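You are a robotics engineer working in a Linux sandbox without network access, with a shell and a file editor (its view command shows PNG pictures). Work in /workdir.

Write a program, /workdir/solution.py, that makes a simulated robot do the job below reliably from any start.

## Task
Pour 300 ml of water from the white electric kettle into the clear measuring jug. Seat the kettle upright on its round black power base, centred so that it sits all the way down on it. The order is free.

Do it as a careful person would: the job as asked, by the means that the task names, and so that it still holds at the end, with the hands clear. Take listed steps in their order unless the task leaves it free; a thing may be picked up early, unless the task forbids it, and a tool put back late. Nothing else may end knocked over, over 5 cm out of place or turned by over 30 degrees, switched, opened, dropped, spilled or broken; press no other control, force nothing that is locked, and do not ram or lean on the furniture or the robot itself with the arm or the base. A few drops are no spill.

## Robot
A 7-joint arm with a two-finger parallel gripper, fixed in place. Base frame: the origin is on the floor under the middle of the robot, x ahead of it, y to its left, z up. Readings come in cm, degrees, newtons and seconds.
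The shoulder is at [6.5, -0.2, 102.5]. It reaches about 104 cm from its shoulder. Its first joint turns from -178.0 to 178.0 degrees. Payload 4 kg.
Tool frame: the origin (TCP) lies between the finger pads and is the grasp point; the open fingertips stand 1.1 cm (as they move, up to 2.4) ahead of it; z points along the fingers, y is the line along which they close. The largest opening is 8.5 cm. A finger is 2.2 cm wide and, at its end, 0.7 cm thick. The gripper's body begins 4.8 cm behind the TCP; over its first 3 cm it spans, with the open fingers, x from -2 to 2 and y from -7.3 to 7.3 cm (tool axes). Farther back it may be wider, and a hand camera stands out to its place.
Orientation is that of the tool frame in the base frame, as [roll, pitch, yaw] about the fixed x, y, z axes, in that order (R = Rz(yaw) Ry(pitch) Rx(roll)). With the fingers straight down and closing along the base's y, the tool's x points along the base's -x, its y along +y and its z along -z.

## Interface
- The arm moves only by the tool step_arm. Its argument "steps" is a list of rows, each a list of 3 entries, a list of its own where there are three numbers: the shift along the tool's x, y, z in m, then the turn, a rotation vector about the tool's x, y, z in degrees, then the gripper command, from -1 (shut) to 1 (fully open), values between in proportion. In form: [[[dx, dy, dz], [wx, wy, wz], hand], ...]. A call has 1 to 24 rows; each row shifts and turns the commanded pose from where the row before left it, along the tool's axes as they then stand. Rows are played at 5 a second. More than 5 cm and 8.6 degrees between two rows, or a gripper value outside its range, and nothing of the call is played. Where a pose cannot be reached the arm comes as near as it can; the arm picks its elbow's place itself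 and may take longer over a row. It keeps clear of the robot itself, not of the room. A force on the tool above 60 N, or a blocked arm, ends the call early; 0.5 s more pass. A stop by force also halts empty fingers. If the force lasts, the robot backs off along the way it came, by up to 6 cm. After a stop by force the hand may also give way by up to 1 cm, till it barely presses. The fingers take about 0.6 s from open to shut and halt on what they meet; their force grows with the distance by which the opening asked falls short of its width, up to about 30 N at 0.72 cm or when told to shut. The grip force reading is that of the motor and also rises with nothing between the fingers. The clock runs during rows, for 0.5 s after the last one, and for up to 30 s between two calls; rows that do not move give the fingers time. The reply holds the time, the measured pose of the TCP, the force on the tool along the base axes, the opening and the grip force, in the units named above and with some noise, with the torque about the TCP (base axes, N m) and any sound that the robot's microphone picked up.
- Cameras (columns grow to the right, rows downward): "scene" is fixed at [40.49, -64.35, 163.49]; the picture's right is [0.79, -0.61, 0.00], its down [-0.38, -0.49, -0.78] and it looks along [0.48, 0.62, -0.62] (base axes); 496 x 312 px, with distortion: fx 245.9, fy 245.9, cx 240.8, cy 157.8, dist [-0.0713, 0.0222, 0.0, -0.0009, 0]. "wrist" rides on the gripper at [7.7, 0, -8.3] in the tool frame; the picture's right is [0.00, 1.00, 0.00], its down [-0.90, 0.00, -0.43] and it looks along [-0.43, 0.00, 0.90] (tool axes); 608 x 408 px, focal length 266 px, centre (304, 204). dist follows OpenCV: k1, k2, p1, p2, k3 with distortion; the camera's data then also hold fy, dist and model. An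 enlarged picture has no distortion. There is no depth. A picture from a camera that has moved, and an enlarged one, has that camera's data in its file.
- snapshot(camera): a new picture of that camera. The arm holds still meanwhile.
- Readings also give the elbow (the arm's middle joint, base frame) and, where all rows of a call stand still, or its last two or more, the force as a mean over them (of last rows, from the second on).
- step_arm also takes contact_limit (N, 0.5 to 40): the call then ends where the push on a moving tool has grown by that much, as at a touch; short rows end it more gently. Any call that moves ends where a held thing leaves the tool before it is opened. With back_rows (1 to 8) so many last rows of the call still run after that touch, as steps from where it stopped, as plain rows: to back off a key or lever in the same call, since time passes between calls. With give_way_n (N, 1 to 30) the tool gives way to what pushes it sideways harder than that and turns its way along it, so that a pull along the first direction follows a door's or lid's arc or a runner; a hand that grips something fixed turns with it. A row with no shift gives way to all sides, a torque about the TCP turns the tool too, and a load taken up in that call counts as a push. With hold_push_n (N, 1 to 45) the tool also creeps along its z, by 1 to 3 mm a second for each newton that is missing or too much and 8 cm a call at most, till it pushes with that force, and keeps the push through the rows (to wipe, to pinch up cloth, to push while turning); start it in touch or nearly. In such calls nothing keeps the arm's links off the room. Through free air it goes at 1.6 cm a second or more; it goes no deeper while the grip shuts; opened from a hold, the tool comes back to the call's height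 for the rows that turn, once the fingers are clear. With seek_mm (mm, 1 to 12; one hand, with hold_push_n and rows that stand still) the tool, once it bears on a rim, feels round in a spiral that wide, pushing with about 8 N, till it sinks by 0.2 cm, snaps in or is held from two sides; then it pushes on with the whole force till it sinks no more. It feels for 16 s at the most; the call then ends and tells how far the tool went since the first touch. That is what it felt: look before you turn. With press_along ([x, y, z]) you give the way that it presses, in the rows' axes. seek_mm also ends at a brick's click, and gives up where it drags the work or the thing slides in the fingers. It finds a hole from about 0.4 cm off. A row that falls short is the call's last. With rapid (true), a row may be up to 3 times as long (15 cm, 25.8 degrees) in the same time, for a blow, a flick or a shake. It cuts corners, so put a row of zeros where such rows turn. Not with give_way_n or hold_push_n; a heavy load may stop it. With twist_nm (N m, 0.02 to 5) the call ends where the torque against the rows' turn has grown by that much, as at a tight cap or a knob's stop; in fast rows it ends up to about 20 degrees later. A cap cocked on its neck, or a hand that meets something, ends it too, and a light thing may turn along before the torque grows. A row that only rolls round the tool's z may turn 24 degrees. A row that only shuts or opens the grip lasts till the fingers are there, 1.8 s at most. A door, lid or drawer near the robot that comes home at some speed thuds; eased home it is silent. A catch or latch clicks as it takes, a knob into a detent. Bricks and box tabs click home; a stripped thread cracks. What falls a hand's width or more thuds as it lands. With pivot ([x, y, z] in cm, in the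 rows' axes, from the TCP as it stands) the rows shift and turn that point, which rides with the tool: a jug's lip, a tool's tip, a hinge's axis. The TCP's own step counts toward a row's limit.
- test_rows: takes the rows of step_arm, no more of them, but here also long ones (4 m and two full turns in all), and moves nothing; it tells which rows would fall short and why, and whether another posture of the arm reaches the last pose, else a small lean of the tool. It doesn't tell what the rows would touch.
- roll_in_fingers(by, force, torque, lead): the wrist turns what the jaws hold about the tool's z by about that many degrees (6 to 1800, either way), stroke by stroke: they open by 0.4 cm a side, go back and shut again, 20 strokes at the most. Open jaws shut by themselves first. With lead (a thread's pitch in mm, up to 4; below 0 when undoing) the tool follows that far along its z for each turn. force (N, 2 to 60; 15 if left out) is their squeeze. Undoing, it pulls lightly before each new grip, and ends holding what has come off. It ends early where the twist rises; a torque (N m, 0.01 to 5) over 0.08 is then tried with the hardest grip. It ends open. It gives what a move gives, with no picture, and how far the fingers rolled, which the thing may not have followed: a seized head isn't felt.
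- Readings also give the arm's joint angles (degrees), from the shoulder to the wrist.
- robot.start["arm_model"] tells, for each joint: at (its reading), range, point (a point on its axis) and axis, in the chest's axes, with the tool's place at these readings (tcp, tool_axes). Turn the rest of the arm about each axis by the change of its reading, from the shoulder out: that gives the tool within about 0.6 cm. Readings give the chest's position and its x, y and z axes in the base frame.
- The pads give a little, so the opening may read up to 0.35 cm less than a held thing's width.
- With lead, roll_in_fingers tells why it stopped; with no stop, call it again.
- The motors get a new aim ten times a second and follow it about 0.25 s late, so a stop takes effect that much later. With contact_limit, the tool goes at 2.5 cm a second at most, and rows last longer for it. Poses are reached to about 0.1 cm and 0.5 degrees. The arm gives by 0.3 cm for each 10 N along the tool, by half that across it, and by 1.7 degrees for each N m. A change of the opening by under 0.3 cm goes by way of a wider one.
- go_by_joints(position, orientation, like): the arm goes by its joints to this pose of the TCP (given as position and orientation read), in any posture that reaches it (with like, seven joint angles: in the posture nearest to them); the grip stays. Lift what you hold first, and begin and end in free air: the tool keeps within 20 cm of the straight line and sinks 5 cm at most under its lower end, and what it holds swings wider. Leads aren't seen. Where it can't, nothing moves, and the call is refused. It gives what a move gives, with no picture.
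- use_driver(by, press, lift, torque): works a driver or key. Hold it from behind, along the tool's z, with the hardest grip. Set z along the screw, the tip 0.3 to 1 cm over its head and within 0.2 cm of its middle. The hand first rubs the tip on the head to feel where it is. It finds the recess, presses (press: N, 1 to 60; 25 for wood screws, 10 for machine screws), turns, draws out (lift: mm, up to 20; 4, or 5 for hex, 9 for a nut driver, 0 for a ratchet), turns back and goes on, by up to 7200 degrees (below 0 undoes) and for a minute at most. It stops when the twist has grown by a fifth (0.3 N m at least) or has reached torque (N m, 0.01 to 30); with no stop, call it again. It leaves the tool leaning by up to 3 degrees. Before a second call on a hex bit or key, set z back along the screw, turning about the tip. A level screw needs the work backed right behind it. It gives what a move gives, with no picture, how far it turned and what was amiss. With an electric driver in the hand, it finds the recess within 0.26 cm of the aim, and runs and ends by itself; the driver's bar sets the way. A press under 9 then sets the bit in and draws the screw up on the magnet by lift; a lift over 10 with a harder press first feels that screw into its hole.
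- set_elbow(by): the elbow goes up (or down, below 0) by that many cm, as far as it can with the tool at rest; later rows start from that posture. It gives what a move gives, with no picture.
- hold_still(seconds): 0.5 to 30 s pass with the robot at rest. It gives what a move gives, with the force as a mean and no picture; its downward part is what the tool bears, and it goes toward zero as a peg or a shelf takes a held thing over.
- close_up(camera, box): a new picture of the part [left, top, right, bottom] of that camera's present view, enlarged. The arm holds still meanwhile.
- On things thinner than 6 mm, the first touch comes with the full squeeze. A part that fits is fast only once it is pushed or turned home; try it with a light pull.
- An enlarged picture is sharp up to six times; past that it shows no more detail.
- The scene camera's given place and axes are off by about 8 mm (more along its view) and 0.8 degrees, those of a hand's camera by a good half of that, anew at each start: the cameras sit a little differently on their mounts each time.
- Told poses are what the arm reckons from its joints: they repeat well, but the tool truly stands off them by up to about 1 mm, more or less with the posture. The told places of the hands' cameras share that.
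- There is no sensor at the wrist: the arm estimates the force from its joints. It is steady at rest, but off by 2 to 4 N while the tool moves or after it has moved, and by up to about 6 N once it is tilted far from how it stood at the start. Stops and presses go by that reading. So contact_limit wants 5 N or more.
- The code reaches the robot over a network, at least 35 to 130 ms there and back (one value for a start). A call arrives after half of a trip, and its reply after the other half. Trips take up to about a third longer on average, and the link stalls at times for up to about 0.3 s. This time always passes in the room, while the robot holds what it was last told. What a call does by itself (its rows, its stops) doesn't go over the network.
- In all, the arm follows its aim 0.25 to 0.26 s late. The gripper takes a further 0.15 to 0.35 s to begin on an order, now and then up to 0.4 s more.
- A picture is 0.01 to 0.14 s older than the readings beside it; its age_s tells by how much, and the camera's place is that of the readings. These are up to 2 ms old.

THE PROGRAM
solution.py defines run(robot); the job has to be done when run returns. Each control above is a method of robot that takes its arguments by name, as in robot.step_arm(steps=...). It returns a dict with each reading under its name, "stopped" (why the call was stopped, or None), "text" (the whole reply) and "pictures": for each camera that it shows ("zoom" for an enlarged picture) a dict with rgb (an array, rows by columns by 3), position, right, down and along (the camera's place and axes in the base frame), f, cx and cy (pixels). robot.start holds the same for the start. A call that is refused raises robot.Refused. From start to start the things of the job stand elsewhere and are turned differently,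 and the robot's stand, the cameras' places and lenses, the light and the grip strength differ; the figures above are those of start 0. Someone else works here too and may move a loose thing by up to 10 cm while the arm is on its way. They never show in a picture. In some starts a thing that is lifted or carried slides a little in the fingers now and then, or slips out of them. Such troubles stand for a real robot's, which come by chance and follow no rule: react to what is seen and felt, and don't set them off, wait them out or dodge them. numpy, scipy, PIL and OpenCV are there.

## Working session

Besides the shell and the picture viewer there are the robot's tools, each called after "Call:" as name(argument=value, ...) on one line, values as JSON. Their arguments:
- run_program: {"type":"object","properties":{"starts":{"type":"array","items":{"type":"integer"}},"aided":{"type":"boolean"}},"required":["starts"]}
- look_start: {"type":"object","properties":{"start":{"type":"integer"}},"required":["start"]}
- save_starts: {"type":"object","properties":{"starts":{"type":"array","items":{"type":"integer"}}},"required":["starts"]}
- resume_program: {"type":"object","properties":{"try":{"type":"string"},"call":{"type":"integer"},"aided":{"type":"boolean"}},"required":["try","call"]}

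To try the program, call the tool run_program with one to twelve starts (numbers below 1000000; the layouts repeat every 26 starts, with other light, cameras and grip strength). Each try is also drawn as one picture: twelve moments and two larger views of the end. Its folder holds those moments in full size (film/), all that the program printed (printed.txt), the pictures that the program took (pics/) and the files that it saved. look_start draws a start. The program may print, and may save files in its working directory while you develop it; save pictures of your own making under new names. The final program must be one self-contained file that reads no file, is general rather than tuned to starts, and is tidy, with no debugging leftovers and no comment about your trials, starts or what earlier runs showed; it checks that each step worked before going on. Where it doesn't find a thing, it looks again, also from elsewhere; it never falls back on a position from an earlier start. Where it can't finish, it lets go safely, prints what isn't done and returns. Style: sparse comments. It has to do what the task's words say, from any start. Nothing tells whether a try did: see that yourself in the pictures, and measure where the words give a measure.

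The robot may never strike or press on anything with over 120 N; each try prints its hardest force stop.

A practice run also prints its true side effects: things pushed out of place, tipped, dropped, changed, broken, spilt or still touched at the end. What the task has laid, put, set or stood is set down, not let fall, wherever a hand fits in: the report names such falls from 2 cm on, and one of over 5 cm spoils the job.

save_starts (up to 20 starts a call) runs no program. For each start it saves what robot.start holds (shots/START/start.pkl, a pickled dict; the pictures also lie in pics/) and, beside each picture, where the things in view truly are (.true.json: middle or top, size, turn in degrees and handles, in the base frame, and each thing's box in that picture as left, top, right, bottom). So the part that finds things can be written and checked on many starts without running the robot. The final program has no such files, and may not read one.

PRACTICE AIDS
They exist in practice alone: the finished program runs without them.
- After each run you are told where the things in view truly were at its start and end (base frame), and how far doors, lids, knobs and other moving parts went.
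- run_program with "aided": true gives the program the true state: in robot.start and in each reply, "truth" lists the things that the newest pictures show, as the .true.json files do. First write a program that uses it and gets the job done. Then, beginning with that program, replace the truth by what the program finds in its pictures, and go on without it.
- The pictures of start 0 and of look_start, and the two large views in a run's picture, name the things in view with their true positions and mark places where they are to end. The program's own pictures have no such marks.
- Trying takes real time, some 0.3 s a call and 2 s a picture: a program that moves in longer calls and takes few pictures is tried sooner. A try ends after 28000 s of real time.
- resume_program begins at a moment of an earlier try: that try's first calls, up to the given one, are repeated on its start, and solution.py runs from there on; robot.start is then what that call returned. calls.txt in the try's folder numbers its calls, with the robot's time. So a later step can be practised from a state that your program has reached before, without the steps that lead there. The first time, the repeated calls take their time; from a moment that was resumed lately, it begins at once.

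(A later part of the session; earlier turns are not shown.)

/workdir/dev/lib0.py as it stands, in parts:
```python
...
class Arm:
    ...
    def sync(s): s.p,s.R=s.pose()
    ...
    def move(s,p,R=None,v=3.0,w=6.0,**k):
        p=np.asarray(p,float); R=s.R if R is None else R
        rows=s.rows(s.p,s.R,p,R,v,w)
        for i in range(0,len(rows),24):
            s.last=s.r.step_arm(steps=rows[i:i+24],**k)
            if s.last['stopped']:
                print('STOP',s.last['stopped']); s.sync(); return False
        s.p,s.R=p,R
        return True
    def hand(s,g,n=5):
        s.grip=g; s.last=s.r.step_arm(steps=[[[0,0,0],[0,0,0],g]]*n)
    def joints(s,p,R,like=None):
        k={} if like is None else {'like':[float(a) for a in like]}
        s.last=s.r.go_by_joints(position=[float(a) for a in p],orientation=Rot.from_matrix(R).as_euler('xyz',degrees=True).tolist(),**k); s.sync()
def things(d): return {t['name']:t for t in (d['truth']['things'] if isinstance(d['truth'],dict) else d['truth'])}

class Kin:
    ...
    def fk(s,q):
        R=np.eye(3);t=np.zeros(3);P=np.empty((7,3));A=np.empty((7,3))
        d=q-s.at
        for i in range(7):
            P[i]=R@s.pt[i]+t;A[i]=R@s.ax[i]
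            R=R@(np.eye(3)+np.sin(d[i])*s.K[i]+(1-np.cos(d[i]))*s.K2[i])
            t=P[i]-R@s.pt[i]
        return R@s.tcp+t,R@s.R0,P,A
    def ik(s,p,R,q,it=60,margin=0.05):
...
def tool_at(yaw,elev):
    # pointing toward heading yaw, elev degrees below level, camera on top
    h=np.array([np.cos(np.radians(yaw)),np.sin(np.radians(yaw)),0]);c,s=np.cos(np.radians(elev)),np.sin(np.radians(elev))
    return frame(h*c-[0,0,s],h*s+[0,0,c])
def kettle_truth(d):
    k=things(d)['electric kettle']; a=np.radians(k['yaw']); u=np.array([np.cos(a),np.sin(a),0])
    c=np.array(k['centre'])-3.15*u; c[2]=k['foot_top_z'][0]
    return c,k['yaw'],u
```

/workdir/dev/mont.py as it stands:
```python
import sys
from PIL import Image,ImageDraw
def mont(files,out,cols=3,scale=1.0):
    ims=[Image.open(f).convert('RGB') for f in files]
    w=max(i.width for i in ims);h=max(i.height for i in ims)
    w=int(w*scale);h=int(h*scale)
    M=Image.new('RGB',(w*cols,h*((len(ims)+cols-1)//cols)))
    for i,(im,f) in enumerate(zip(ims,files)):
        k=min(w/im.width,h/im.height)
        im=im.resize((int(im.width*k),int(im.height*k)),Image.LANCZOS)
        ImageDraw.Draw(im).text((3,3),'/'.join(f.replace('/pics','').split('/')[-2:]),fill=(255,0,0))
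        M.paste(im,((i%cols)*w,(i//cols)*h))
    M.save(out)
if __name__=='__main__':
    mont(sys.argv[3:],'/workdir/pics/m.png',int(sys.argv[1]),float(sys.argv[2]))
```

Call:
run_program(starts=[18], aided=true)

```text
start 18: the program ran to its end; ended at 21 s after 12 calls; force stops 0; side effects: kettle lid is still touched; picture: runs/006_start18/film.png
truly, at the start (base frame, cm): electric kettle middle [47.0, 24.8, 97.8], turned -90.0 degrees; measuring jug middle [48.0, 3.5, 95.2], turned -90.0 degrees; kettle base top [84.0, 20.0, 89.7], turned -90.0 degrees; kettle lid middle [47.1, 27.6, 107.9], turned to -0.0 degrees (shut 0.0, open 82.0); kettle switch middle [37.3, 22.4, 90.2], turned to -0.0 degrees (shut 0.0, open 14.0); dish cloth middle [50.9, -16.3, 89.4], its own corners [[48.8, -12.6, 88.1], [45.0, -18.3, 88.1], [58.1, -23.5, 88.1], [60.4, -4.9, 88.1]], 30% lying open
truly, at the end (base frame, cm): electric kettle middle [49.8, 24.5, 97.8], turned -91.0 degrees; measuring jug middle [48.0, 3.5, 95.2], turned -90.0 degrees; kettle base top [84.0, 20.0, 89.7], turned -90.0 degrees; kettle lid middle [49.9, 27.1, 109.3], turned to 14.6 degrees (shut 0.0, open 82.0); kettle switch middle [40.1, 22.2, 90.2], turned to 0.0 degrees (shut 0.0, open 14.0); top drawer middle [53.8, 32.5, 76.6], slid to 0.0 (shut 0.0, open 47.5); tumbler middle [74.2, 40.5, 95.0], turned -90.0 degrees; tumbler middle [74.2, 50.0, 95.0], turned -90.0 degrees; kitchen scale tare button middle [67.9, -8.0, 89.9], slid to -0.0 (shut 0.0, open 0.2); dish brush middle [60.7, 62.0, 90.0], turned -91.0 degrees; dish cloth middle [50.9, -16.3, 89.4], its own corners [[48.8, -12.6, 88.1], [45.0, -18.3, 88.1], [58.1, -23.5, 88.1], [60.4, -4.9, 88.1]],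 30% lying open
truly, parts that move: kettle lid turns from 0 (shut) to 82 (open) degrees: -0 at the start, -0 to 14.8 on the way, 14.6 at the end; kettle switch turns from 0 (shut) to 14 (open) degrees: -0 at the start, -0 to -0 on the way, 0 at the end; top drawer slides from 0 (shut) to 475 (open) mm: 0 at the start, 0 to 0 on the way, 0 at the end; kitchen scale tare button slides from 0 (shut) to 2 (open) mm: -0 at the start, -0 to -0 on the way, -0 at the end
[47.   27.95 88.  ] -90.0
go [ 30.  25. 125.] [100.  -8.   4. 105.  60.  93. -99.]
t: 13.2
position: [30.0, 24.99, 125.0]
orientation: [179.4, -59.9, 0.7]
force: [-0.7, 0.0, -0.2]
torque: [0.07, -0.15, -0.13]
width: 8.51
grasp_force: 0.0
joint angles: [96.8, -8.4, 0.6, 104.9, 59.5, 92.0, -98.4]
elbow: [7.31, -5.99, 144.11]
chest position: [0.01, -0.0, 102.48]
chest axes: [[1.0, 0.0, 0.0], [0.0, 1.0, 0.0], [0.0, 0.0, 1.0]]
t: 15.9
position: [30.05, 25.03, 106.04]
orientation: [-178.5, -80.3, -1.5]
force: [0.4, -0.7, 0.0]
torque: [0.12, -0.02, 0.07]
width: 8.51
grasp_force: 0.0
joint angles: [90.1, 24.4, -18.0, 139.1, 73.6, 92.4, -165.5]
elbow: [6.49, 17.2, 140.91]
joints allow a turn about the tool's z of: [10.0, -350.0]
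chest position: [0.02, 0.01, 102.48]
chest axes: [[1.0, 0.0, -0.0001], [0.0, 1.0, -0.0001], [0.0001, 0.0001, 1.0]]
t: 17.2
position: [30.06, 25.08, 103.08]
orientation: [-177.8, -83.0, -2.2]
force: [-1.4, 0.2, -0.7]
torque: [0.2, -0.33, -0.04]
width: 8.51
grasp_force: 0.0
joint angles: [97.6, 32.8, -9.4, 141.0, 74.5, 89.7, -175.4]
elbow: [3.59, 22.61, 137.89]
out of reach, approached as far as the arm can: row 2 (row 2: the arm would meet the robot's body; short by 2.1 cm and 2.0 degrees)
joints allow a turn about the tool's z of: [0.0, -360.0]
chest position: [0.01, -0.0, 102.48]
chest axes: [[1.0, 0.0, 0.0], [0.0, 1.0, 0.0], [0.0, 0.0, 1.0]]
t: 20.4
position: [42.93, 22.98, 108.68]
orientation: [-179.7, -47.8, -0.2]
force: [0.7, -1.3, -2.2]
torque: [0.2, -0.08, -0.05]
width: 8.51
grasp_force: 0.0
joint angles: [60.6, -1.0, 2.2, 119.6, 57.4, 48.4, -93.6]
elbow: [6.09, -0.9, 144.5]
joints allow a turn about the tool's z of: [80.0, -270.0]
chest position: [0.01, -0.0, 102.48]
chest axes: [[1.0, 0.0, 0.0], [0.0, 1.0, 0.0], [0.0, 0.0, 1.0]]
```

```bash
cd /workdir/runs/006_start18/pics; ls; python3 /workdir/dev/mont.py 2 1.4 001_zoom.png 00[4-9]_wrist.png 008_scene.png 2>&1 | tail -1
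```

```text
000_scene.json
000_scene.png
000_wrist.json
000_wrist.png
001_zoom.json
001_zoom.png
005_wrist.json
005_wrist.png
006_scene.json
006_scene.png
008_wrist.json
008_wrist.png
009_scene.json
009_scene.png
012_wrist.json
012_wrist.png
013_scene.json
013_scene.png
FileNotFoundError: [Errno 2] No such file or directory: '008_scene.png'
```

```bash
cd /workdir/runs/006_start18/pics; python3 /workdir/dev/mont.py 2 1.4 001_zoom.png 005_wrist.png 008_wrist.png 009_scene.png
```

```text
(no output)
```

View /workdir/pics/m.png

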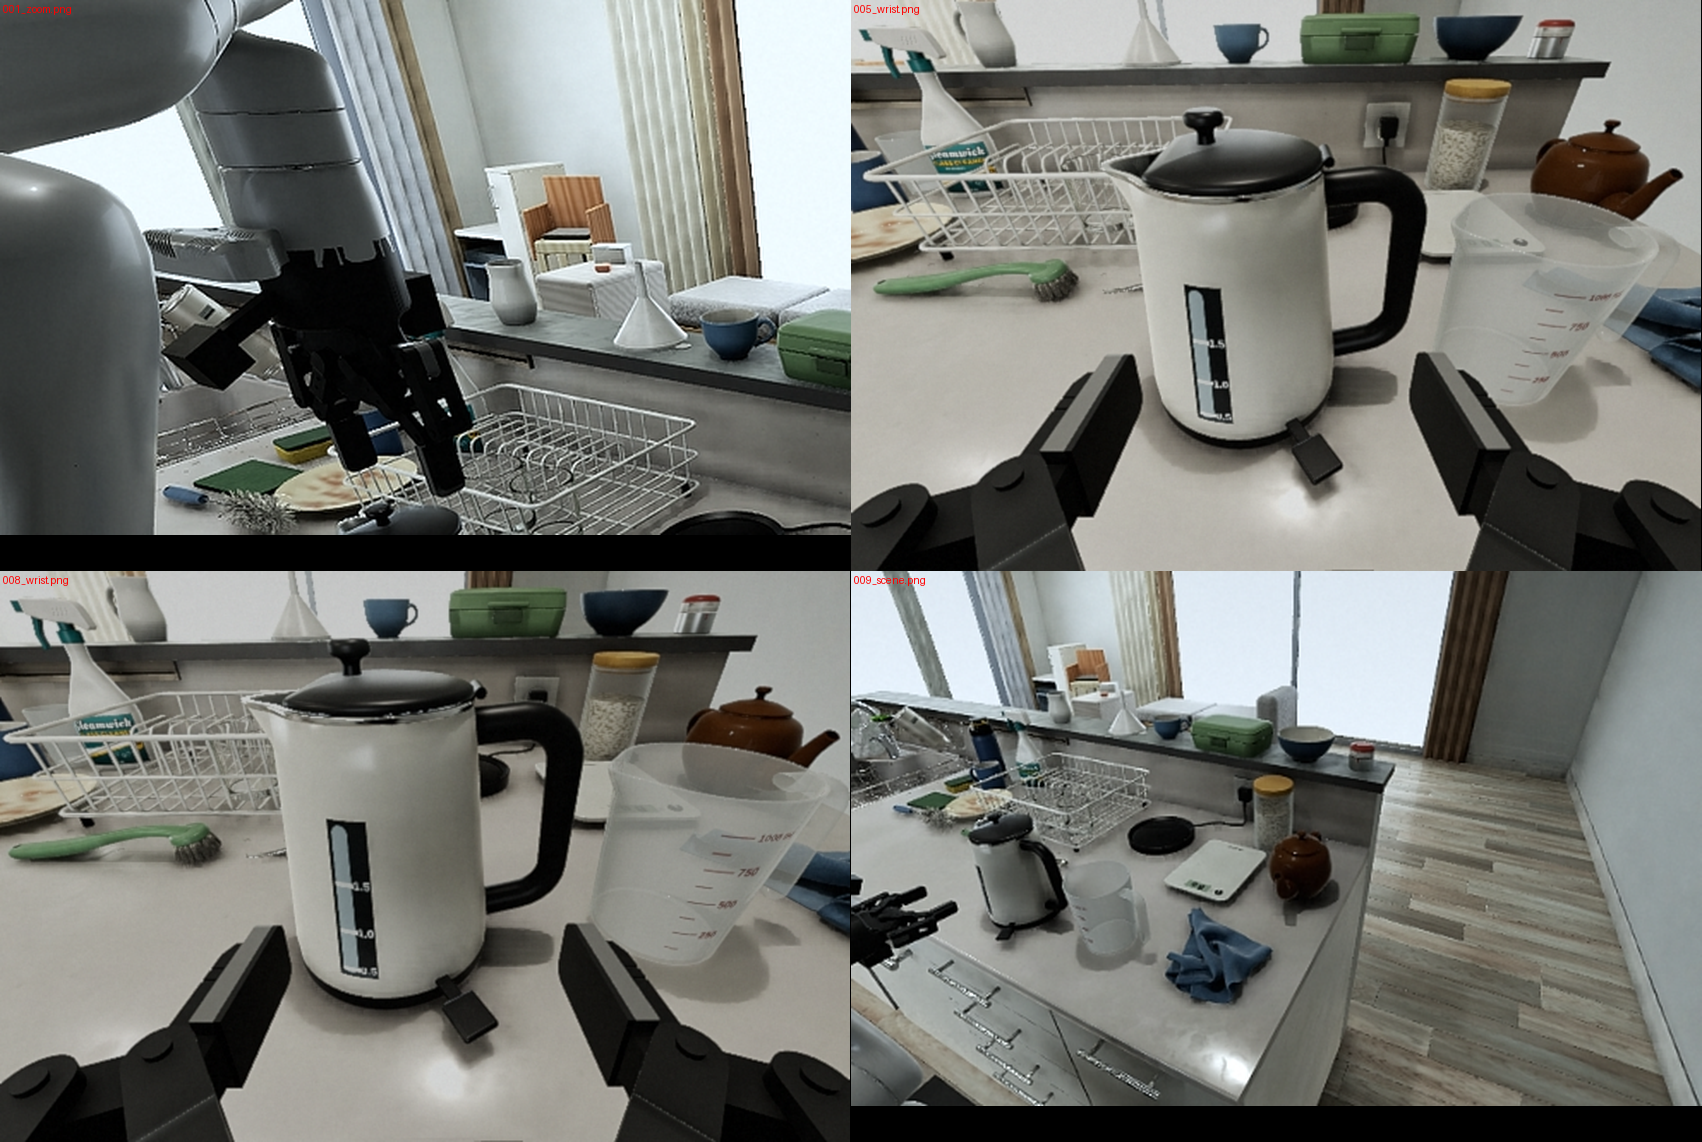

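```bash
cd /workdir/dev; cat > vis0.py <<'E'
import numpy as np, json, cv2
from PIL import Image
def load(f):
    c=json.load(open(f.replace('.png','.json'))); c['rgb']=np.array(Image.open(f).convert('RGB')); return c
def project(c,P):
    d=np.asarray(P,float)-c['position']; z=d@np.array(c['along']); x=d@np.array(c['right'])/z; y=d@np.array(c['down'])/z
    if 'dist' in c:
        k1,k2,p1,p2,k3=c['dist']; r=x*x+y*y; g=1+r*(k1+r*(k2+r*k3))
        x,y=x*g+2*p1*x*y+p2*(r+2*x*x),y*g+p1*(r+2*y*y)+2*p2*x*y
    return np.stack([c['cx']+c['f']*x,c['cy']+c.get('fy',c['f'])*y],-1)
def rect(c,o,a,b,ar,br,ppc=30,grid=True):
    A,B=np.meshgrid(np.arange(ar[0],ar[1],1/ppc),np.arange(br[1],br[0],-1/ppc))
    uv=(project(c,np.array(o)+A[...,None]*np.array(a)+B[...,None]*np.array(b))-0.5).astype(np.float32)
    im=cv2.remap(c['rgb'],uv[...,0],uv[...,1],cv2.INTER_CUBIC)
    im=(255*(im/255.)**0.7).astype(np.uint8)
    if grid:
        ov=im.copy()
        for x in range(int(ar[0]),int(ar[1])+1):
            X=int((x-ar[0])*ppc); cv2.line(ov,(X,0),(X,im.shape[0]),(255,0,0) if x%5==0 else (0,200,255),1)
            if x%5==0: cv2.putText(im,str(x),(X+2,12),0,.45,(255,0,0),1);cv2.putText(ov,str(x),(X+2,12),0,.45,(255,0,0),1)
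        for y in range(int(br[0]),int(br[1])+1):
            Y=int((br[1]-y)*ppc); cv2.line(ov,(0,Y),(im.shape[1],Y),(255,0,0) if y%5==0 else (0,200,255),1)
            if y%5==0: cv2.putText(im,str(y),(2,Y-2),0,.45,(255,0,0),1);cv2.putText(ov,str(y),(2,Y-2),0,.45,(255,0,0),1)
        im=cv2.addWeighted(im,.65,ov,.35,0)
    return im
E
python3 -c "
from vis0 import *
ims=[rect(load('../runs/006_start18/pics/%s_wrist.png'%n),[47,27.95,88],[0,-1,0],[0,0,1],(-11,17),(-3,25)) for n in ('005','008')]
Image.fromarray(np.hstack(ims)).save('../pics/m.png')"
```

```text
(no output)
```

View /workdir/pics/m.png

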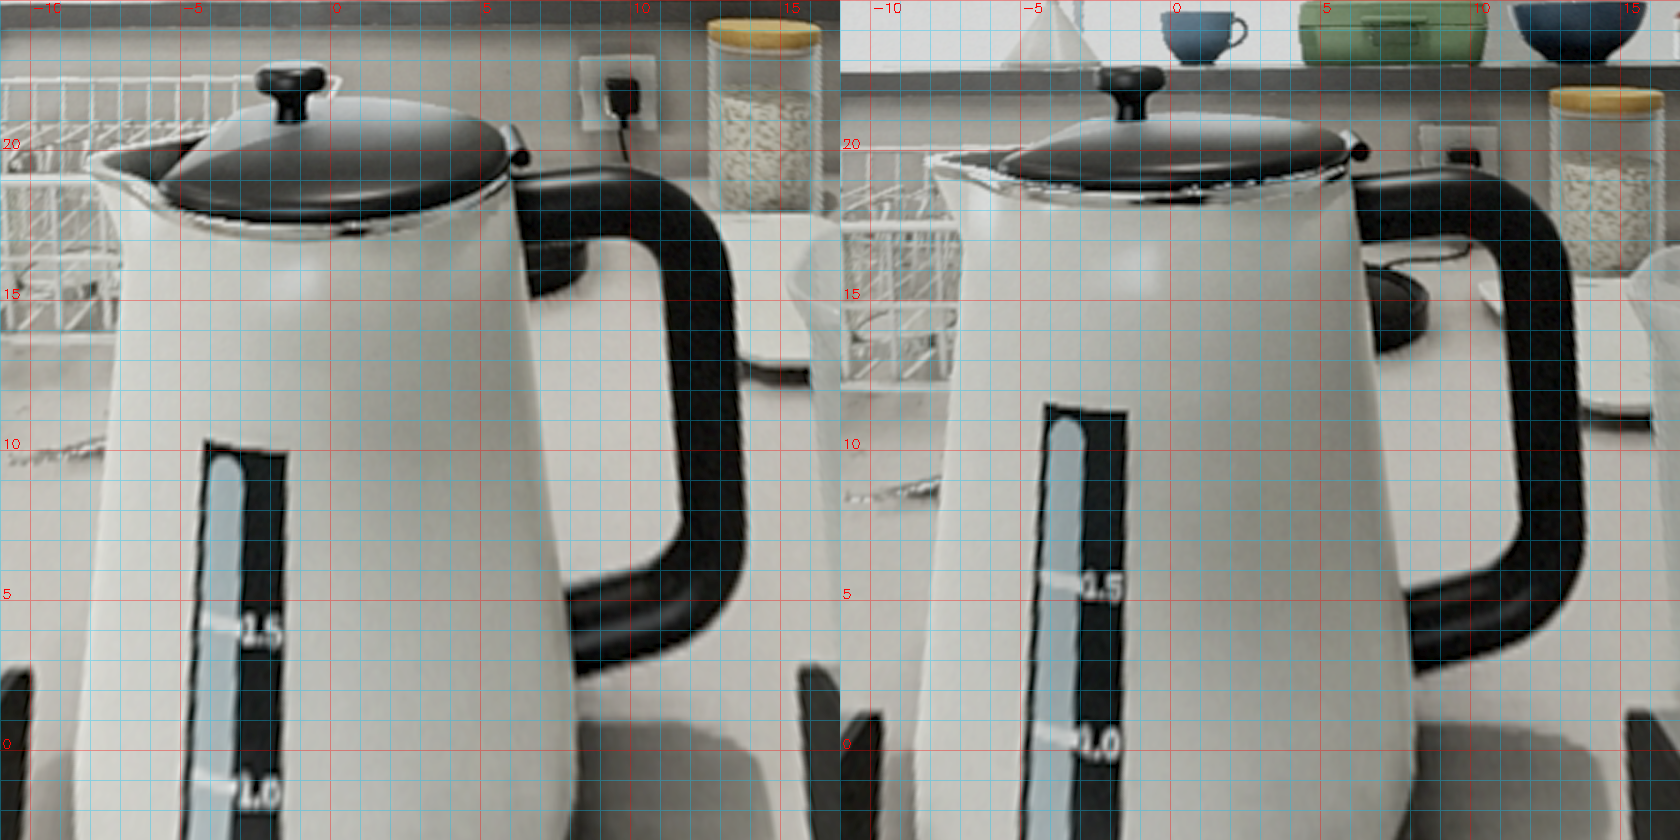

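```bash
cd /workdir/dev; python3 - <<'E'
s=open('lib0.py').read()
s=s.replace("""            if s.last['stopped']:
                print('STOP',s.last['stopped']); s.sync(); return False""","""            short=[v for k,v in s.last.items() if k.startswith('out of reach')]
            if s.last['stopped'] or short:
                print('STOP',s.last['stopped'],short); s.sync()
                if short: raise SystemExit
                return False""")
s+='''
def goj(A,K,p,R):
    q0=np.radians(A.last['joint angles']);best=None
    rng=np.random.default_rng(0)
    for i in range(20):
        q=K.ik(p,R,q0 if i==0 else rng.uniform(K.lo,K.hi))
        if q is None: continue
        P=K.fk(q)[2]
        cost=np.abs(q-q0).sum()-P[3,2]/10
        if best is None or cost<best[0]: best=(cost,q)
    print('go',p.round(1),None if best is None else np.degrees(best[1]).round())
    A.joints(p,R,np.degrees(best[1]))
def rep(A,tag,sec=1.0):
    r=A.r.hold_still(seconds=sec); A.last=r
    k=things(r).get('electric kettle',{}) if 'truth' in r else {}
    print(tag,'t',r['t'],'p',r['position'],r['orientation'],'F',r['mean force'],'T',r['torque'],'w',r['width'],r['grasp_force'],'K',k.get('centre'),k.get('yaw'),k.get('tilt'),{a:b for a,b in k.items() if a not in('name','centre','size','yaw','tilt','foot_top_z','handles','box')},r.get('sound',''))
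    return r
'''
open('lib0.py','w').write(s)
E
cat > e3.py <<'E'
def run(robot):
    A=Arm(robot); K=Kin(robot.start); Z=np.array([0,0,1.])
    for elev,gu,gz in ((15,12.3,13),(45,12.0,14.5),(60,11.8,15.0),(60,10.5,17.0),(85,9.8,17.5)):
        c,yaw,u=kettle_truth(A.last)
        R=tool_at(yaw+180,elev); g=c+gu*u+gz*Z
        if elev==15: A.move(g-R[:,2]*8+Z*18,tool_at(yaw+180,50))
        A.move(g-R[:,2]*8+Z*3,R); A.hand(0.5)
        A.move(g-R[:,2]*6,R); A.move(g,R,v=1.5)
        print('=====',elev,gu,gz)
        rep(A,'open')
        A.hand(-1); rep(A,'shut')
        A.move(g+Z*2,v=0.5); rep(A,'up2')
        A.move(g+Z*6,v=0.7); rep(A,'up6'); A.hand(-1); A.hand(-1); rep(A,'up6',4)
        robot.snapshot(camera='wrist'); robot.close_up(camera='scene',box=[90,110,220,210])
        A.move(g+Z*0,v=0.5); rep(A,'down')
        A.hand(0.5); A.move(g-R[:,2]*6); rep(A,'away')
E
cat lib0.py e3.py > ../solution.py
```

```text
(no output)
```

Call:
run_program(starts=[3], aided=true)

```text
start 3: the program ran to its end; ended at 189 s after 107 calls; force stops 0; side effects: none; picture: runs/007_start3/film.png
truly, at the start (base frame, cm): electric kettle middle [44.1, 40.2, 97.8], turned -162.0 degrees; measuring jug middle [39.2, 15.9, 95.2], turned -24.0 degrees; kettle base top [84.0, 25.0, 89.7], turned -90.0 degrees; kettle lid middle [46.8, 41.0, 107.9], turned to -0.0 degrees (shut 0.0, open 82.0); kettle switch middle [38.8, 48.6, 90.2], turned to -0.0 degrees (shut 0.0, open 14.0)
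truly, at the end (base frame, cm): electric kettle middle [43.7, 40.3, 97.8], turned -160.0 degrees; measuring jug middle [39.2, 15.9, 95.2], turned -24.0 degrees; kettle base top [84.0, 25.0, 89.7], turned -90.0 degrees; kettle lid middle [46.3, 41.2, 107.9], turned to -0.0 degrees (shut 0.0, open 82.0); kettle switch middle [38.1, 48.5, 90.2], turned to 0.0 degrees (shut 0.0, open 14.0); teaspoon middle [61.0, 44.5, 88.7], turned -82.0 degrees; top drawer middle [53.8, 37.5, 76.6], slid to 0.0 (shut 0.0, open 47.5); dish brush middle [60.7, 67.0, 90.0], turned -91.0 degrees; tumbler middle [74.2, 45.5, 95.0], turned -90.0 degrees; tumbler middle [74.2, 55.0, 95.0], turned -90.0 degrees
truly, parts that move: kettle lid turns from 0 (shut) to 82 (open) degrees: -0 at the start, -0 to -0 on the way, -0 at the end; kettle switch turns from 0 (shut) to 14 (open) degrees: -0 at the start, -0 to -0 on the way, 0 at the end; top drawer slides from 0 (shut) to 475 (open) mm: 0 at the start, 0 to 0 on the way, 0 at the end; second drawer slides from 0 (shut) to 475 (open) mm: 0 at the start, 0 to 0 on the way, 0 at the end
.64, -0.31, -8.71] T [-0.09, 0.39, 0.01] w 2.38 39.3 K [41.1, 39.3, 101.0] -160.0 22 {} 
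down t 110.9 p [35.65, 37.39, 103.18] [-180.0, -30.8, 20.3] F [-0.1, 0.3, -4.37] T [-0.02, -0.08, 0.1] w 2.3 40.2 K [43.7, 40.3, 97.9] -160.0 0 {} 
away t 117.1 p [32.88, 36.38, 108.21] [-179.9, -30.0, 20.2] F [2.03, 2.47, -0.99] T [-0.34, 0.19, -0.09] w 6.37 0.0 K [43.7, 40.2, 97.8] -160.0 0 {} 
===== 60 10.5 17.0
open t 124.0 p [36.72, 37.6, 105.03] [-180.0, -29.9, 20.3] F [1.31, 0.99, 0.37] T [-0.29, 0.16, 0.01] w 6.37 0.1 K [43.7, 40.2, 97.8] -160.0 0 {} 
shut t 127.8 p [36.74, 37.6, 105.03] [-179.9, -29.9, 20.2] F [1.24, 1.2, 0.56] T [-0.02, -0.1, -0.11] w 2.3 39.5 K [43.7, 40.2, 97.8] -160.0 0 {} 
up2 t 130.8 p [36.7, 37.61, 107.03] [180.0, -29.8, 20.3] F [1.18, 2.46, -8.27] T [-0.51, 0.41, -0.08] w 2.3 39.5 K [42.9, 39.9, 98.9] -160.0 7 {} 
up6 t 134.2 p [36.71, 37.63, 110.93] [179.9, -29.6, 20.3] F [1.7, 2.25, -12.64] T [-0.6, 0.59, -0.14] w 2.3 39.0 K [40.2, 38.9, 101.3] -160.0 24 {} 
up6 t 142.1 p [36.71, 37.63, 110.93] [179.9, -29.7, 20.3] F [1.66, 2.29, -12.43] T [-0.54, 0.48, -0.11] w 2.3 40.2 K [40.2, 38.9, 101.3] -160.0 24 {} 
down t 146.9 p [36.64, 37.6, 105.13] [180.0, -30.7, 20.3] F [1.88, 1.48, -1.72] T [-0.24, -0.05, 0.0] w 2.3 40.1 K [43.6, 40.2, 97.8] -160.0 0 {} 
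away t 152.1 p [33.86, 36.58, 110.22] [179.9, -30.1, 20.3] F [2.03, 2.21, -0.7] T [-0.38, 0.26, -0.09] w 6.41 0.0 K [43.6, 40.2, 97.8] -160.0 0 {} 
===== 85 9.8 17.5
open t 159.6 p [37.22, 37.87, 105.56] [179.9, -4.8, 20.4] F [0.69, 0.49, -1.2] T [-0.03, 0.1, -0.03] w 6.44 0.0 K [43.6, 40.2, 97.8] -160.0 0 {} 
shut t 163.4 p [37.23, 37.85, 105.56] [179.9, -4.8, 20.3] F [0.97, -0.97, -1.11] T [-0.08, 0.09, -0.04] w 2.38 39.1 K [43.6, 40.2, 97.8] -160.0 0 {} 
up2 t 166.6 p [37.26, 37.88, 107.59] [-180.0, -5.1, 20.3] F [2.13, 1.25, -10.71] T [-0.29, 0.37, -0.12] w 2.38 39.8 K [42.8, 39.9, 99.0] -160.0 7 {} 
up6 t 170.0 p [37.24, 37.87, 111.5] [-179.9, -4.9, 20.4] F [1.5, 1.44, -11.91] T [-0.39, 0.54, 0.01] w 2.38 40.3 K [39.8, 38.8, 101.4] -160.0 26 {} 
up6 t 177.8 p [37.24, 37.87, 111.5] [-179.9, -5.0, 20.4] F [1.45, 1.63, -11.61] T [-0.39, 0.53, 0.03] w 2.38 39.7 K [39.8, 38.8, 101.4] -160.0 26 {} 
down t 182.6 p [37.31, 37.88, 105.76] [-180.0, -5.9, 20.3] F [1.66, 0.32, 1.62] T [-0.09, -0.11, -0.09] w 2.38 39.9 K [43.7, 40.3, 97.8] -160.0 0 {} 
away t 188.9 p [36.8, 37.67, 111.45] [179.9, -5.1, 20.3] F [2.49, 0.64, 0.99] T [-0.31, 0.3, -0.04] w 6.41 0.1 K [43.7, 40.3, 97.8] -160.0 0 {}
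```

```bash
cd /workdir/runs/007_start3; cut -c1-200 printed.txt | head -24; ls pics/*.png | tr '\n' ' '; cd pics; python3 /workdir/dev/mont.py 3 1.0 $(ls *zoom.png | head -3) $(ls *wrist.png | sed -n 2,4p)
```

```text
===== 15 12.3 13
open t 16.0 p [35.35, 37.27, 100.98] [179.5, -74.8, 18.6] F [0.67, 3.98, 0.76] T [-0.41, 0.07, -0.45] w 6.44 0.0 K [44.1, 40.2, 97.8] -162.0 0 {} 
shut t 19.8 p [35.34, 37.27, 100.98] [179.9, -74.8, 18.2] F [0.66, 4.6, 0.28] T [-0.09, 0.16, -0.41] w 2.23 40.1 K [44.1, 40.2, 97.8] -162.0 0 {} 
up2 t 22.8 p [35.37, 37.29, 102.9] [179.8, -74.8, 18.4] F [1.73, 3.4, -6.97] T [-0.5, 0.61, -0.38] w 2.23 39.4 K [43.8, 40.1, 98.8] -162.0 6 {} 
up6 t 26.2 p [35.36, 37.3, 106.92] [179.5, -74.8, 18.6] F [2.16, 3.86, -8.21] T [-0.55, 0.48, -0.48] w 2.23 40.5 K [42.6, 39.7, 100.8] -161.0 20 {} 
up6 t 34.1 p [35.36, 37.31, 106.92] [179.5, -74.9, 18.6] F [2.26, 4.08, -8.07] T [-0.53, 0.45, -0.5] w 2.23 39.9 K [42.6, 39.7, 100.8] -161.0 20 {} 
down t 38.9 p [35.34, 37.29, 101.07] [179.9, -75.9, 18.3] F [0.51, 4.17, -2.53] T [-0.29, -0.1, -0.4] w 2.23 39.4 K [44.0, 40.3, 97.8] -161.0 0 {} 
away t 44.6 p [29.87, 35.47, 102.49] [179.3, -74.9, 18.9] F [1.76, 3.67, -0.18] T [-0.38, 0.09, -0.4] w 6.37 0.1 K [44.0, 40.3, 97.8] -161.0 0 {} 
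===== 45 12.0 14.5
open t 52.4 p [35.62, 37.35, 102.42] [-180.0, -45.0, 19.1] F [0.98, 2.22, -0.5] T [-0.37, 0.01, -0.05] w 6.37 0.0 K [44.0, 40.3, 97.8] -161.0 0 {} 
shut t 56.2 p [35.59, 37.37, 102.42] [-179.9, -45.0, 19.0] F [0.61, 2.56, -0.42] T [-0.01, -0.23, -0.21] w 2.27 39.3 K [44.1, 40.3, 97.8] -161.0 0 {} 
up2 t 59.2 p [35.61, 37.37, 104.43] [-179.9, -44.9, 18.9] F [3.45, 1.48, -7.0] T [-0.51, 0.75, -0.04] w 2.27 40.3 K [43.5, 40.1, 98.8] -161.0 6 {} 
up6 t 62.6 p [35.58, 37.38, 108.41] [179.8, -45.1, 19.1] F [3.87, 1.94, -8.1] T [-0.46, 0.75, -0.06] w 2.27 39.7 K [42.1, 39.7, 100.8] -161.0 20 {} 
up6 t 70.4 p [35.58, 37.37, 108.41] [179.8, -45.1, 19.1] F [3.93, 2.03, -7.7] T [-0.48, 0.7, -0.03] w 2.27 40.2 K [42.1, 39.7, 100.8] -161.0 20 {} 
down t 75.3 p [35.58, 37.35, 102.74] [-180.0, -46.4, 19.0] F [2.33, 1.33, -0.72] T [-0.24, 0.07, 0.01] w 2.27 39.9 K [44.0, 40.4, 97.9] -160.0 1 {} 
away t 80.9 p [31.61, 35.96, 106.72] [179.8, -44.9, 19.3] F [2.08, 2.44, -0.22] T [-0.33, 0.21, -0.07] w 6.37 0.1 K [43.9, 40.4, 97.8] -160.0 0 {} 
===== 60 11.8 15.0
open t 87.8 p [35.76, 37.41, 102.99] [179.9, -29.9, 20.3] F [2.21, 1.04, -1.29] T [-0.18, 0.23, 0.06] w 6.37 0.0 K [43.9, 40.4, 97.8] -160.0 0 {} 
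shut t 91.8 p [35.77, 37.41, 103.0] [-179.9, -29.9, 20.2] F [3.02, 2.16, -0.86] T [-0.12, 0.12, -0.13] w 2.3 39.2 K [44.0, 40.3, 97.8] -160.0 0 {} 
up2 t 94.8 p [35.74, 37.4, 105.0] [179.9, -29.5, 20.3] F [1.55, 0.56, -6.97] T [-0.23, 0.51, 0.0] w 2.3 39.6 K [43.2, 40.1, 98.9] -160.0 6 {} 
up6 t 98.3 p [35.69, 37.43, 108.99] [179.8, -30.0, 20.4] F [2.71, -0.34, -9.1] T [-0.1, 0.42, 0.0] w 2.38 39.4 K [41.1, 39.3, 101.0] -160.0 22 {} 
up6 t 106.1 p [35.7, 37.43, 108.99] [179.8, -30.0, 20.4] F [2.64, -0.31, -8.71] T [-0.09, 0.39, 0.01] w 2.38 39.3 K [41.1, 39.3, 101.0] -160.0 22 {} 
down t 110.9 p [35.65, 37.39, 103.18] [-180.0, -30.8, 20.3] F [-0.1, 0.3, -4.37] T [-0.02, -0.08, 0.1] w 2.3 40.2 K [43.7, 40.3, 97.9] -160.0 0 {} 
away t 117.1 p [32.88, 36.38, 108.21] [-179.9, -30.0, 20.2] F [2.03, 2.47, -0.99] T [-0.34, 0.19, -0.09] w 6.37 0.0 K [43.7, 40.2, 97.8] -160.0 0 {} 
pics/000_scene.png pics/000_wrist.png pics/022_wrist.png pics/023_zoom.png pics/048_wrist.png pics/049_zoom.png pics/074_wrist.png pics/075_zoom.png pics/099_wrist.png pics/100_zoom.png pics/124_wrist.png pics/125_zoom.png 
```

View /workdir/pics/m.png

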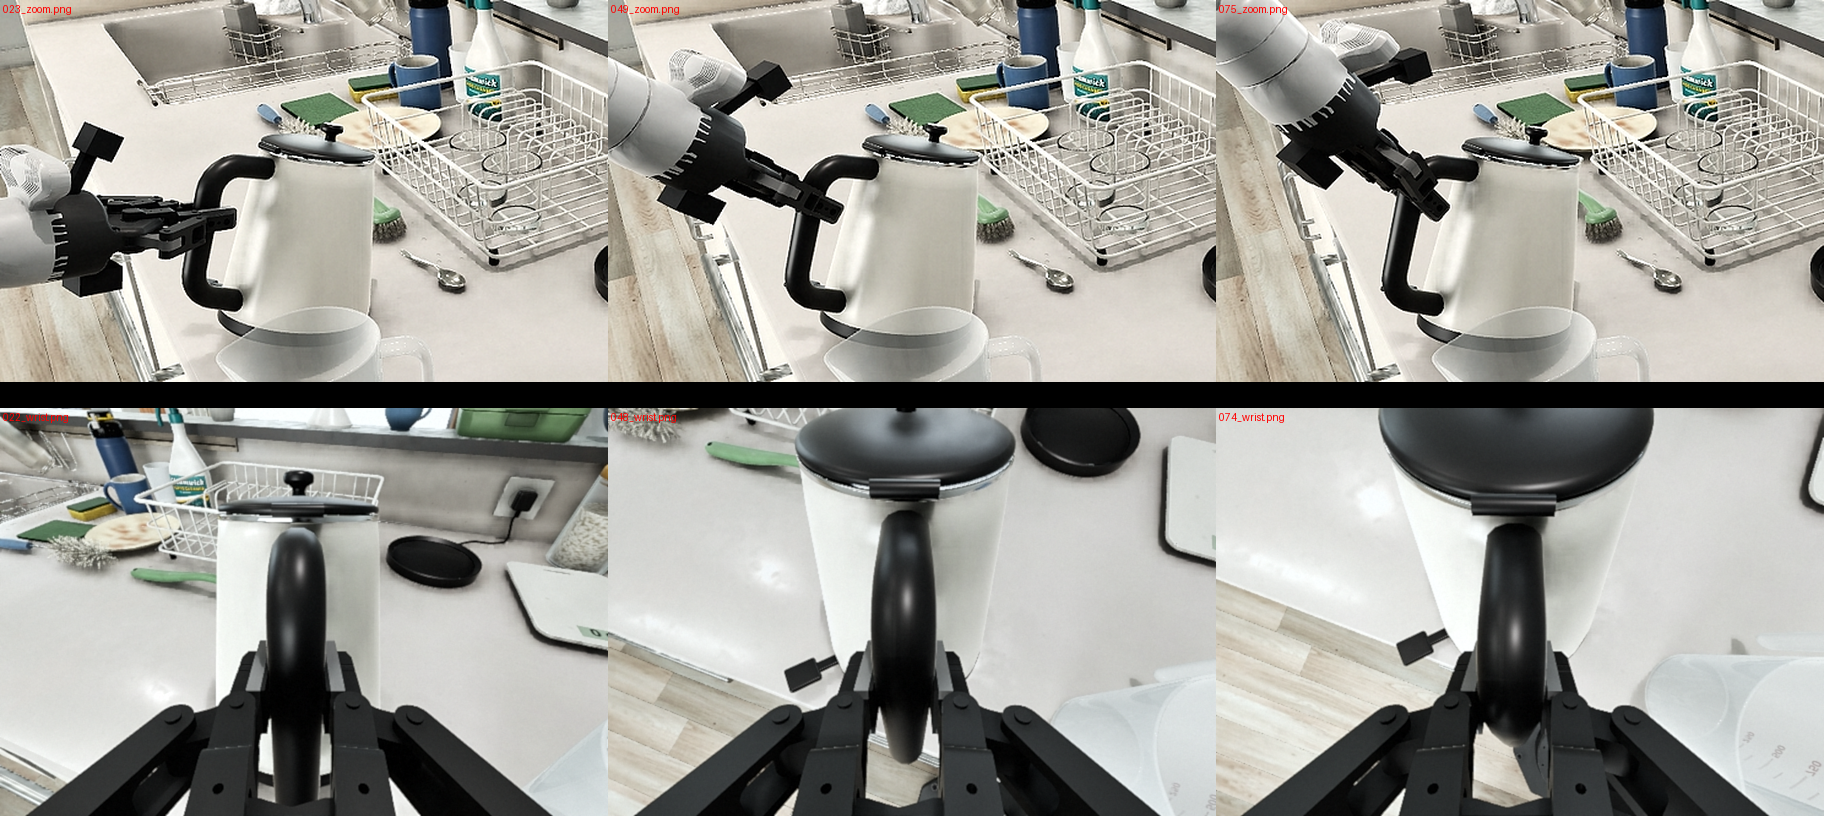

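```bash
cd /workdir/dev; cat > e4.py <<'E'
def run(robot):
    A=Arm(robot); K=Kin(robot.start); Z=np.array([0,0,1.])
    first=True
    for elev,gu,gz in ((10,9.3,18.0),(0,9.2,18.0),(25,9.2,17.8),(-10,9.3,17.8)):
        c,yaw,u=kettle_truth(A.last)
        R=tool_at(yaw+180,elev); g=c+gu*u+gz*Z
        if first: A.move(g-R[:,2]*8+Z*14,tool_at(yaw+180,50)); first=False
        A.move(g-R[:,2]*8,R); A.hand(0.5)
        A.move(g,R,v=1.0,contact_limit=8); g=A.p.copy()
        print('=====',elev,gu,gz)
        rep(A,'open')
        A.hand(-1); rep(A,'shut')
        robot.close_up(camera='scene',box=[90,110,220,210])
        A.move(g+Z*2,v=0.5); rep(A,'up2')
        A.move(g+Z*7,v=0.7); rep(A,'up7'); rep(A,'up7',4)
        robot.snapshot(camera='wrist'); robot.close_up(camera='scene',box=[90,110,220,210])
        A.move(g+Z*0,v=0.5); rep(A,'down')
        A.hand(0.5); A.move(g-R[:,2]*8)
E
cat lib0.py e4.py > ../solution.py
```

```text
(no output)
```

Call:
run_program(starts=[3], aided=true)

```text
start 3: the program ran to its end; ended at 112 s after 57 calls; force stops 0; side effects: none; picture: runs/008_start3/film.png
truly, at the start (base frame, cm): electric kettle middle [44.1, 40.2, 97.8], turned -162.0 degrees; measuring jug middle [39.2, 15.9, 95.2], turned -24.0 degrees; kettle base top [84.0, 25.0, 89.7], turned -90.0 degrees; kettle lid middle [46.8, 41.0, 107.9], turned to -0.0 degrees (shut 0.0, open 82.0); kettle switch middle [38.8, 48.6, 90.2], turned to -0.0 degrees (shut 0.0, open 14.0)
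truly, at the end (base frame, cm): electric kettle middle [44.0, 40.3, 97.8], turned -162.0 degrees; measuring jug middle [39.2, 15.9, 95.2], turned -24.0 degrees; kettle base top [84.0, 25.0, 89.7], turned -90.0 degrees; kettle lid middle [46.7, 41.1, 107.9], turned to -0.0 degrees (shut 0.0, open 82.0); kettle switch middle [38.7, 48.7, 90.2], turned to 0.0 degrees (shut 0.0, open 14.0); teaspoon middle [61.0, 44.5, 88.7], turned -82.0 degrees; top drawer middle [53.8, 37.5, 76.6], slid to 0.0 (shut 0.0, open 47.5); dish brush middle [60.7, 67.0, 90.0], turned -91.0 degrees
truly, parts that move: kettle lid turns from 0 (shut) to 82 (open) degrees: -0 at the start, -0 to -0 on the way, -0 at the end; kettle switch turns from 0 (shut) to 14 (open) degrees: -0 at the start, -0 to -0 on the way, 0 at the end; top drawer slides from 0 (shut) to 475 (open) mm: 0 at the start, 0 to 0 on the way, 0 at the end
, 107.89] [178.8, -80.1, 19.1] F [0.74, 4.19, -8.31] T [-0.46, 0.5, -0.51] w 2.41 39.9 K [43.0, 39.9, 99.2] -162.0 8 {} 
up7 t 28.2 p [38.17, 38.33, 112.94] [178.8, -79.9, 19.1] F [2.7, 4.4, -12.51] T [-0.46, 0.5, -0.37] w 2.41 40.0 K [39.9, 38.9, 103.8] -162.0 29 {} 
up7 t 32.8 p [38.17, 38.33, 112.94] [178.8, -79.9, 19.0] F [2.87, 4.35, -12.52] T [-0.47, 0.52, -0.47] w 2.41 39.7 K [39.9, 38.9, 103.8] -162.0 29 {} 
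down t 38.0 p [38.19, 38.29, 106.04] [178.7, -79.8, 19.4] F [0.64, 4.18, -7.26] T [-0.46, 0.1, -0.38] w 2.41 39.5 K [44.1, 40.2, 97.8] -162.0 0 {} 
===== 0 9.2 18.0
open t 50.0 p [38.37, 38.35, 106.06] [12.7, -90.0, -174.5] F [1.71, 3.83, 1.35] T [-0.28, 0.18, -0.4] w 6.34 0.0 K [44.1, 40.2, 97.8] -162.0 0 {} 
shut t 54.0 p [38.37, 38.35, 106.06] [-168.1, -90.0, 6.3] F [1.78, 3.87, 1.39] T [-0.45, 0.19, -0.54] w 2.41 39.9 K [44.1, 40.2, 97.8] -162.0 0 {} 
up2 t 57.2 p [38.39, 38.33, 108.0] [-174.8, -90.0, 13.0] F [2.03, 4.16, -9.58] T [-0.39, 0.39, -0.53] w 2.41 40.5 K [42.9, 39.9, 99.2] -162.0 8 {} 
up7 t 61.7 p [38.36, 38.37, 112.96] [-147.3, -89.8, -14.5] F [2.87, 3.57, -11.75] T [-0.43, 0.77, -0.35] w 2.41 39.5 K [41.3, 39.4, 103.8] -162.0 20 {} 
up7 t 66.3 p [38.36, 38.37, 112.96] [-147.4, -89.8, -14.5] F [3.01, 3.71, -11.81] T [-0.44, 0.77, -0.29] w 2.41 39.5 K [41.3, 39.4, 103.8] -162.0 20 {} 
down t 71.6 p [38.26, 38.33, 106.14] [11.0, -89.2, -172.8] F [1.75, 4.3, -3.48] T [-0.27, 0.37, -0.3] w 2.41 39.9 K [43.9, 40.2, 97.9] -162.0 0 {} 
===== 25 9.2 17.8
open t 84.4 p [38.37, 38.32, 105.74] [179.7, -64.9, 18.4] F [-0.25, 2.67, 0.88] T [-0.46, 0.19, -0.29] w 6.34 0.0 K [44.1, 40.2, 97.8] -162.0 0 {} 
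shut t 88.2 p [38.35, 38.33, 105.74] [179.7, -64.9, 18.4] F [-0.07, 2.88, 0.97] T [-0.55, 0.29, -0.51] w 2.41 39.6 K [44.0, 40.2, 97.8] -162.0 0 {} 
up2 t 91.3 p [38.32, 38.33, 107.7] [179.5, -64.4, 18.6] F [2.58, 3.58, -9.92] T [-0.53, 0.41, -0.41] w 2.41 40.2 K [42.9, 39.8, 99.3] -162.0 9 {} 
up7 t 95.9 p [38.37, 38.42, 112.78] [179.8, -64.8, 18.3] F [2.21, 2.17, -12.06] T [-0.43, 0.7, -0.06] w 2.41 40.0 K [40.6, 39.2, 104.0] -162.0 25 {} 
up7 t 100.5 p [38.37, 38.37, 112.76] [179.3, -64.7, 18.7] F [2.3, 1.7, -12.46] T [-0.5, 0.65, -0.14] w 2.41 40.2 K [40.6, 39.1, 104.0] -162.0 25 {} 
down t 105.8 p [38.37, 38.38, 105.91] [179.7, -65.0, 18.4] F [1.91, 4.43, -6.43] T [-0.47, 0.39, -0.35] w 2.41 39.6 K [44.0, 40.3, 97.9] -162.0 0 {} 
STOP None ['row 6 (row 6: joint 6, 7 at its end (1 is at the shoulder); short by 0.8 cm and 6.0 degrees)']
```

```bash
cd /workdir/runs/008_start3/pics; python3 /workdir/dev/mont.py 3 1.0 $(ls *zoom.png | head -6) $(ls *wrist.png | sed -n 2,4p)
```

```text
(no output)
```

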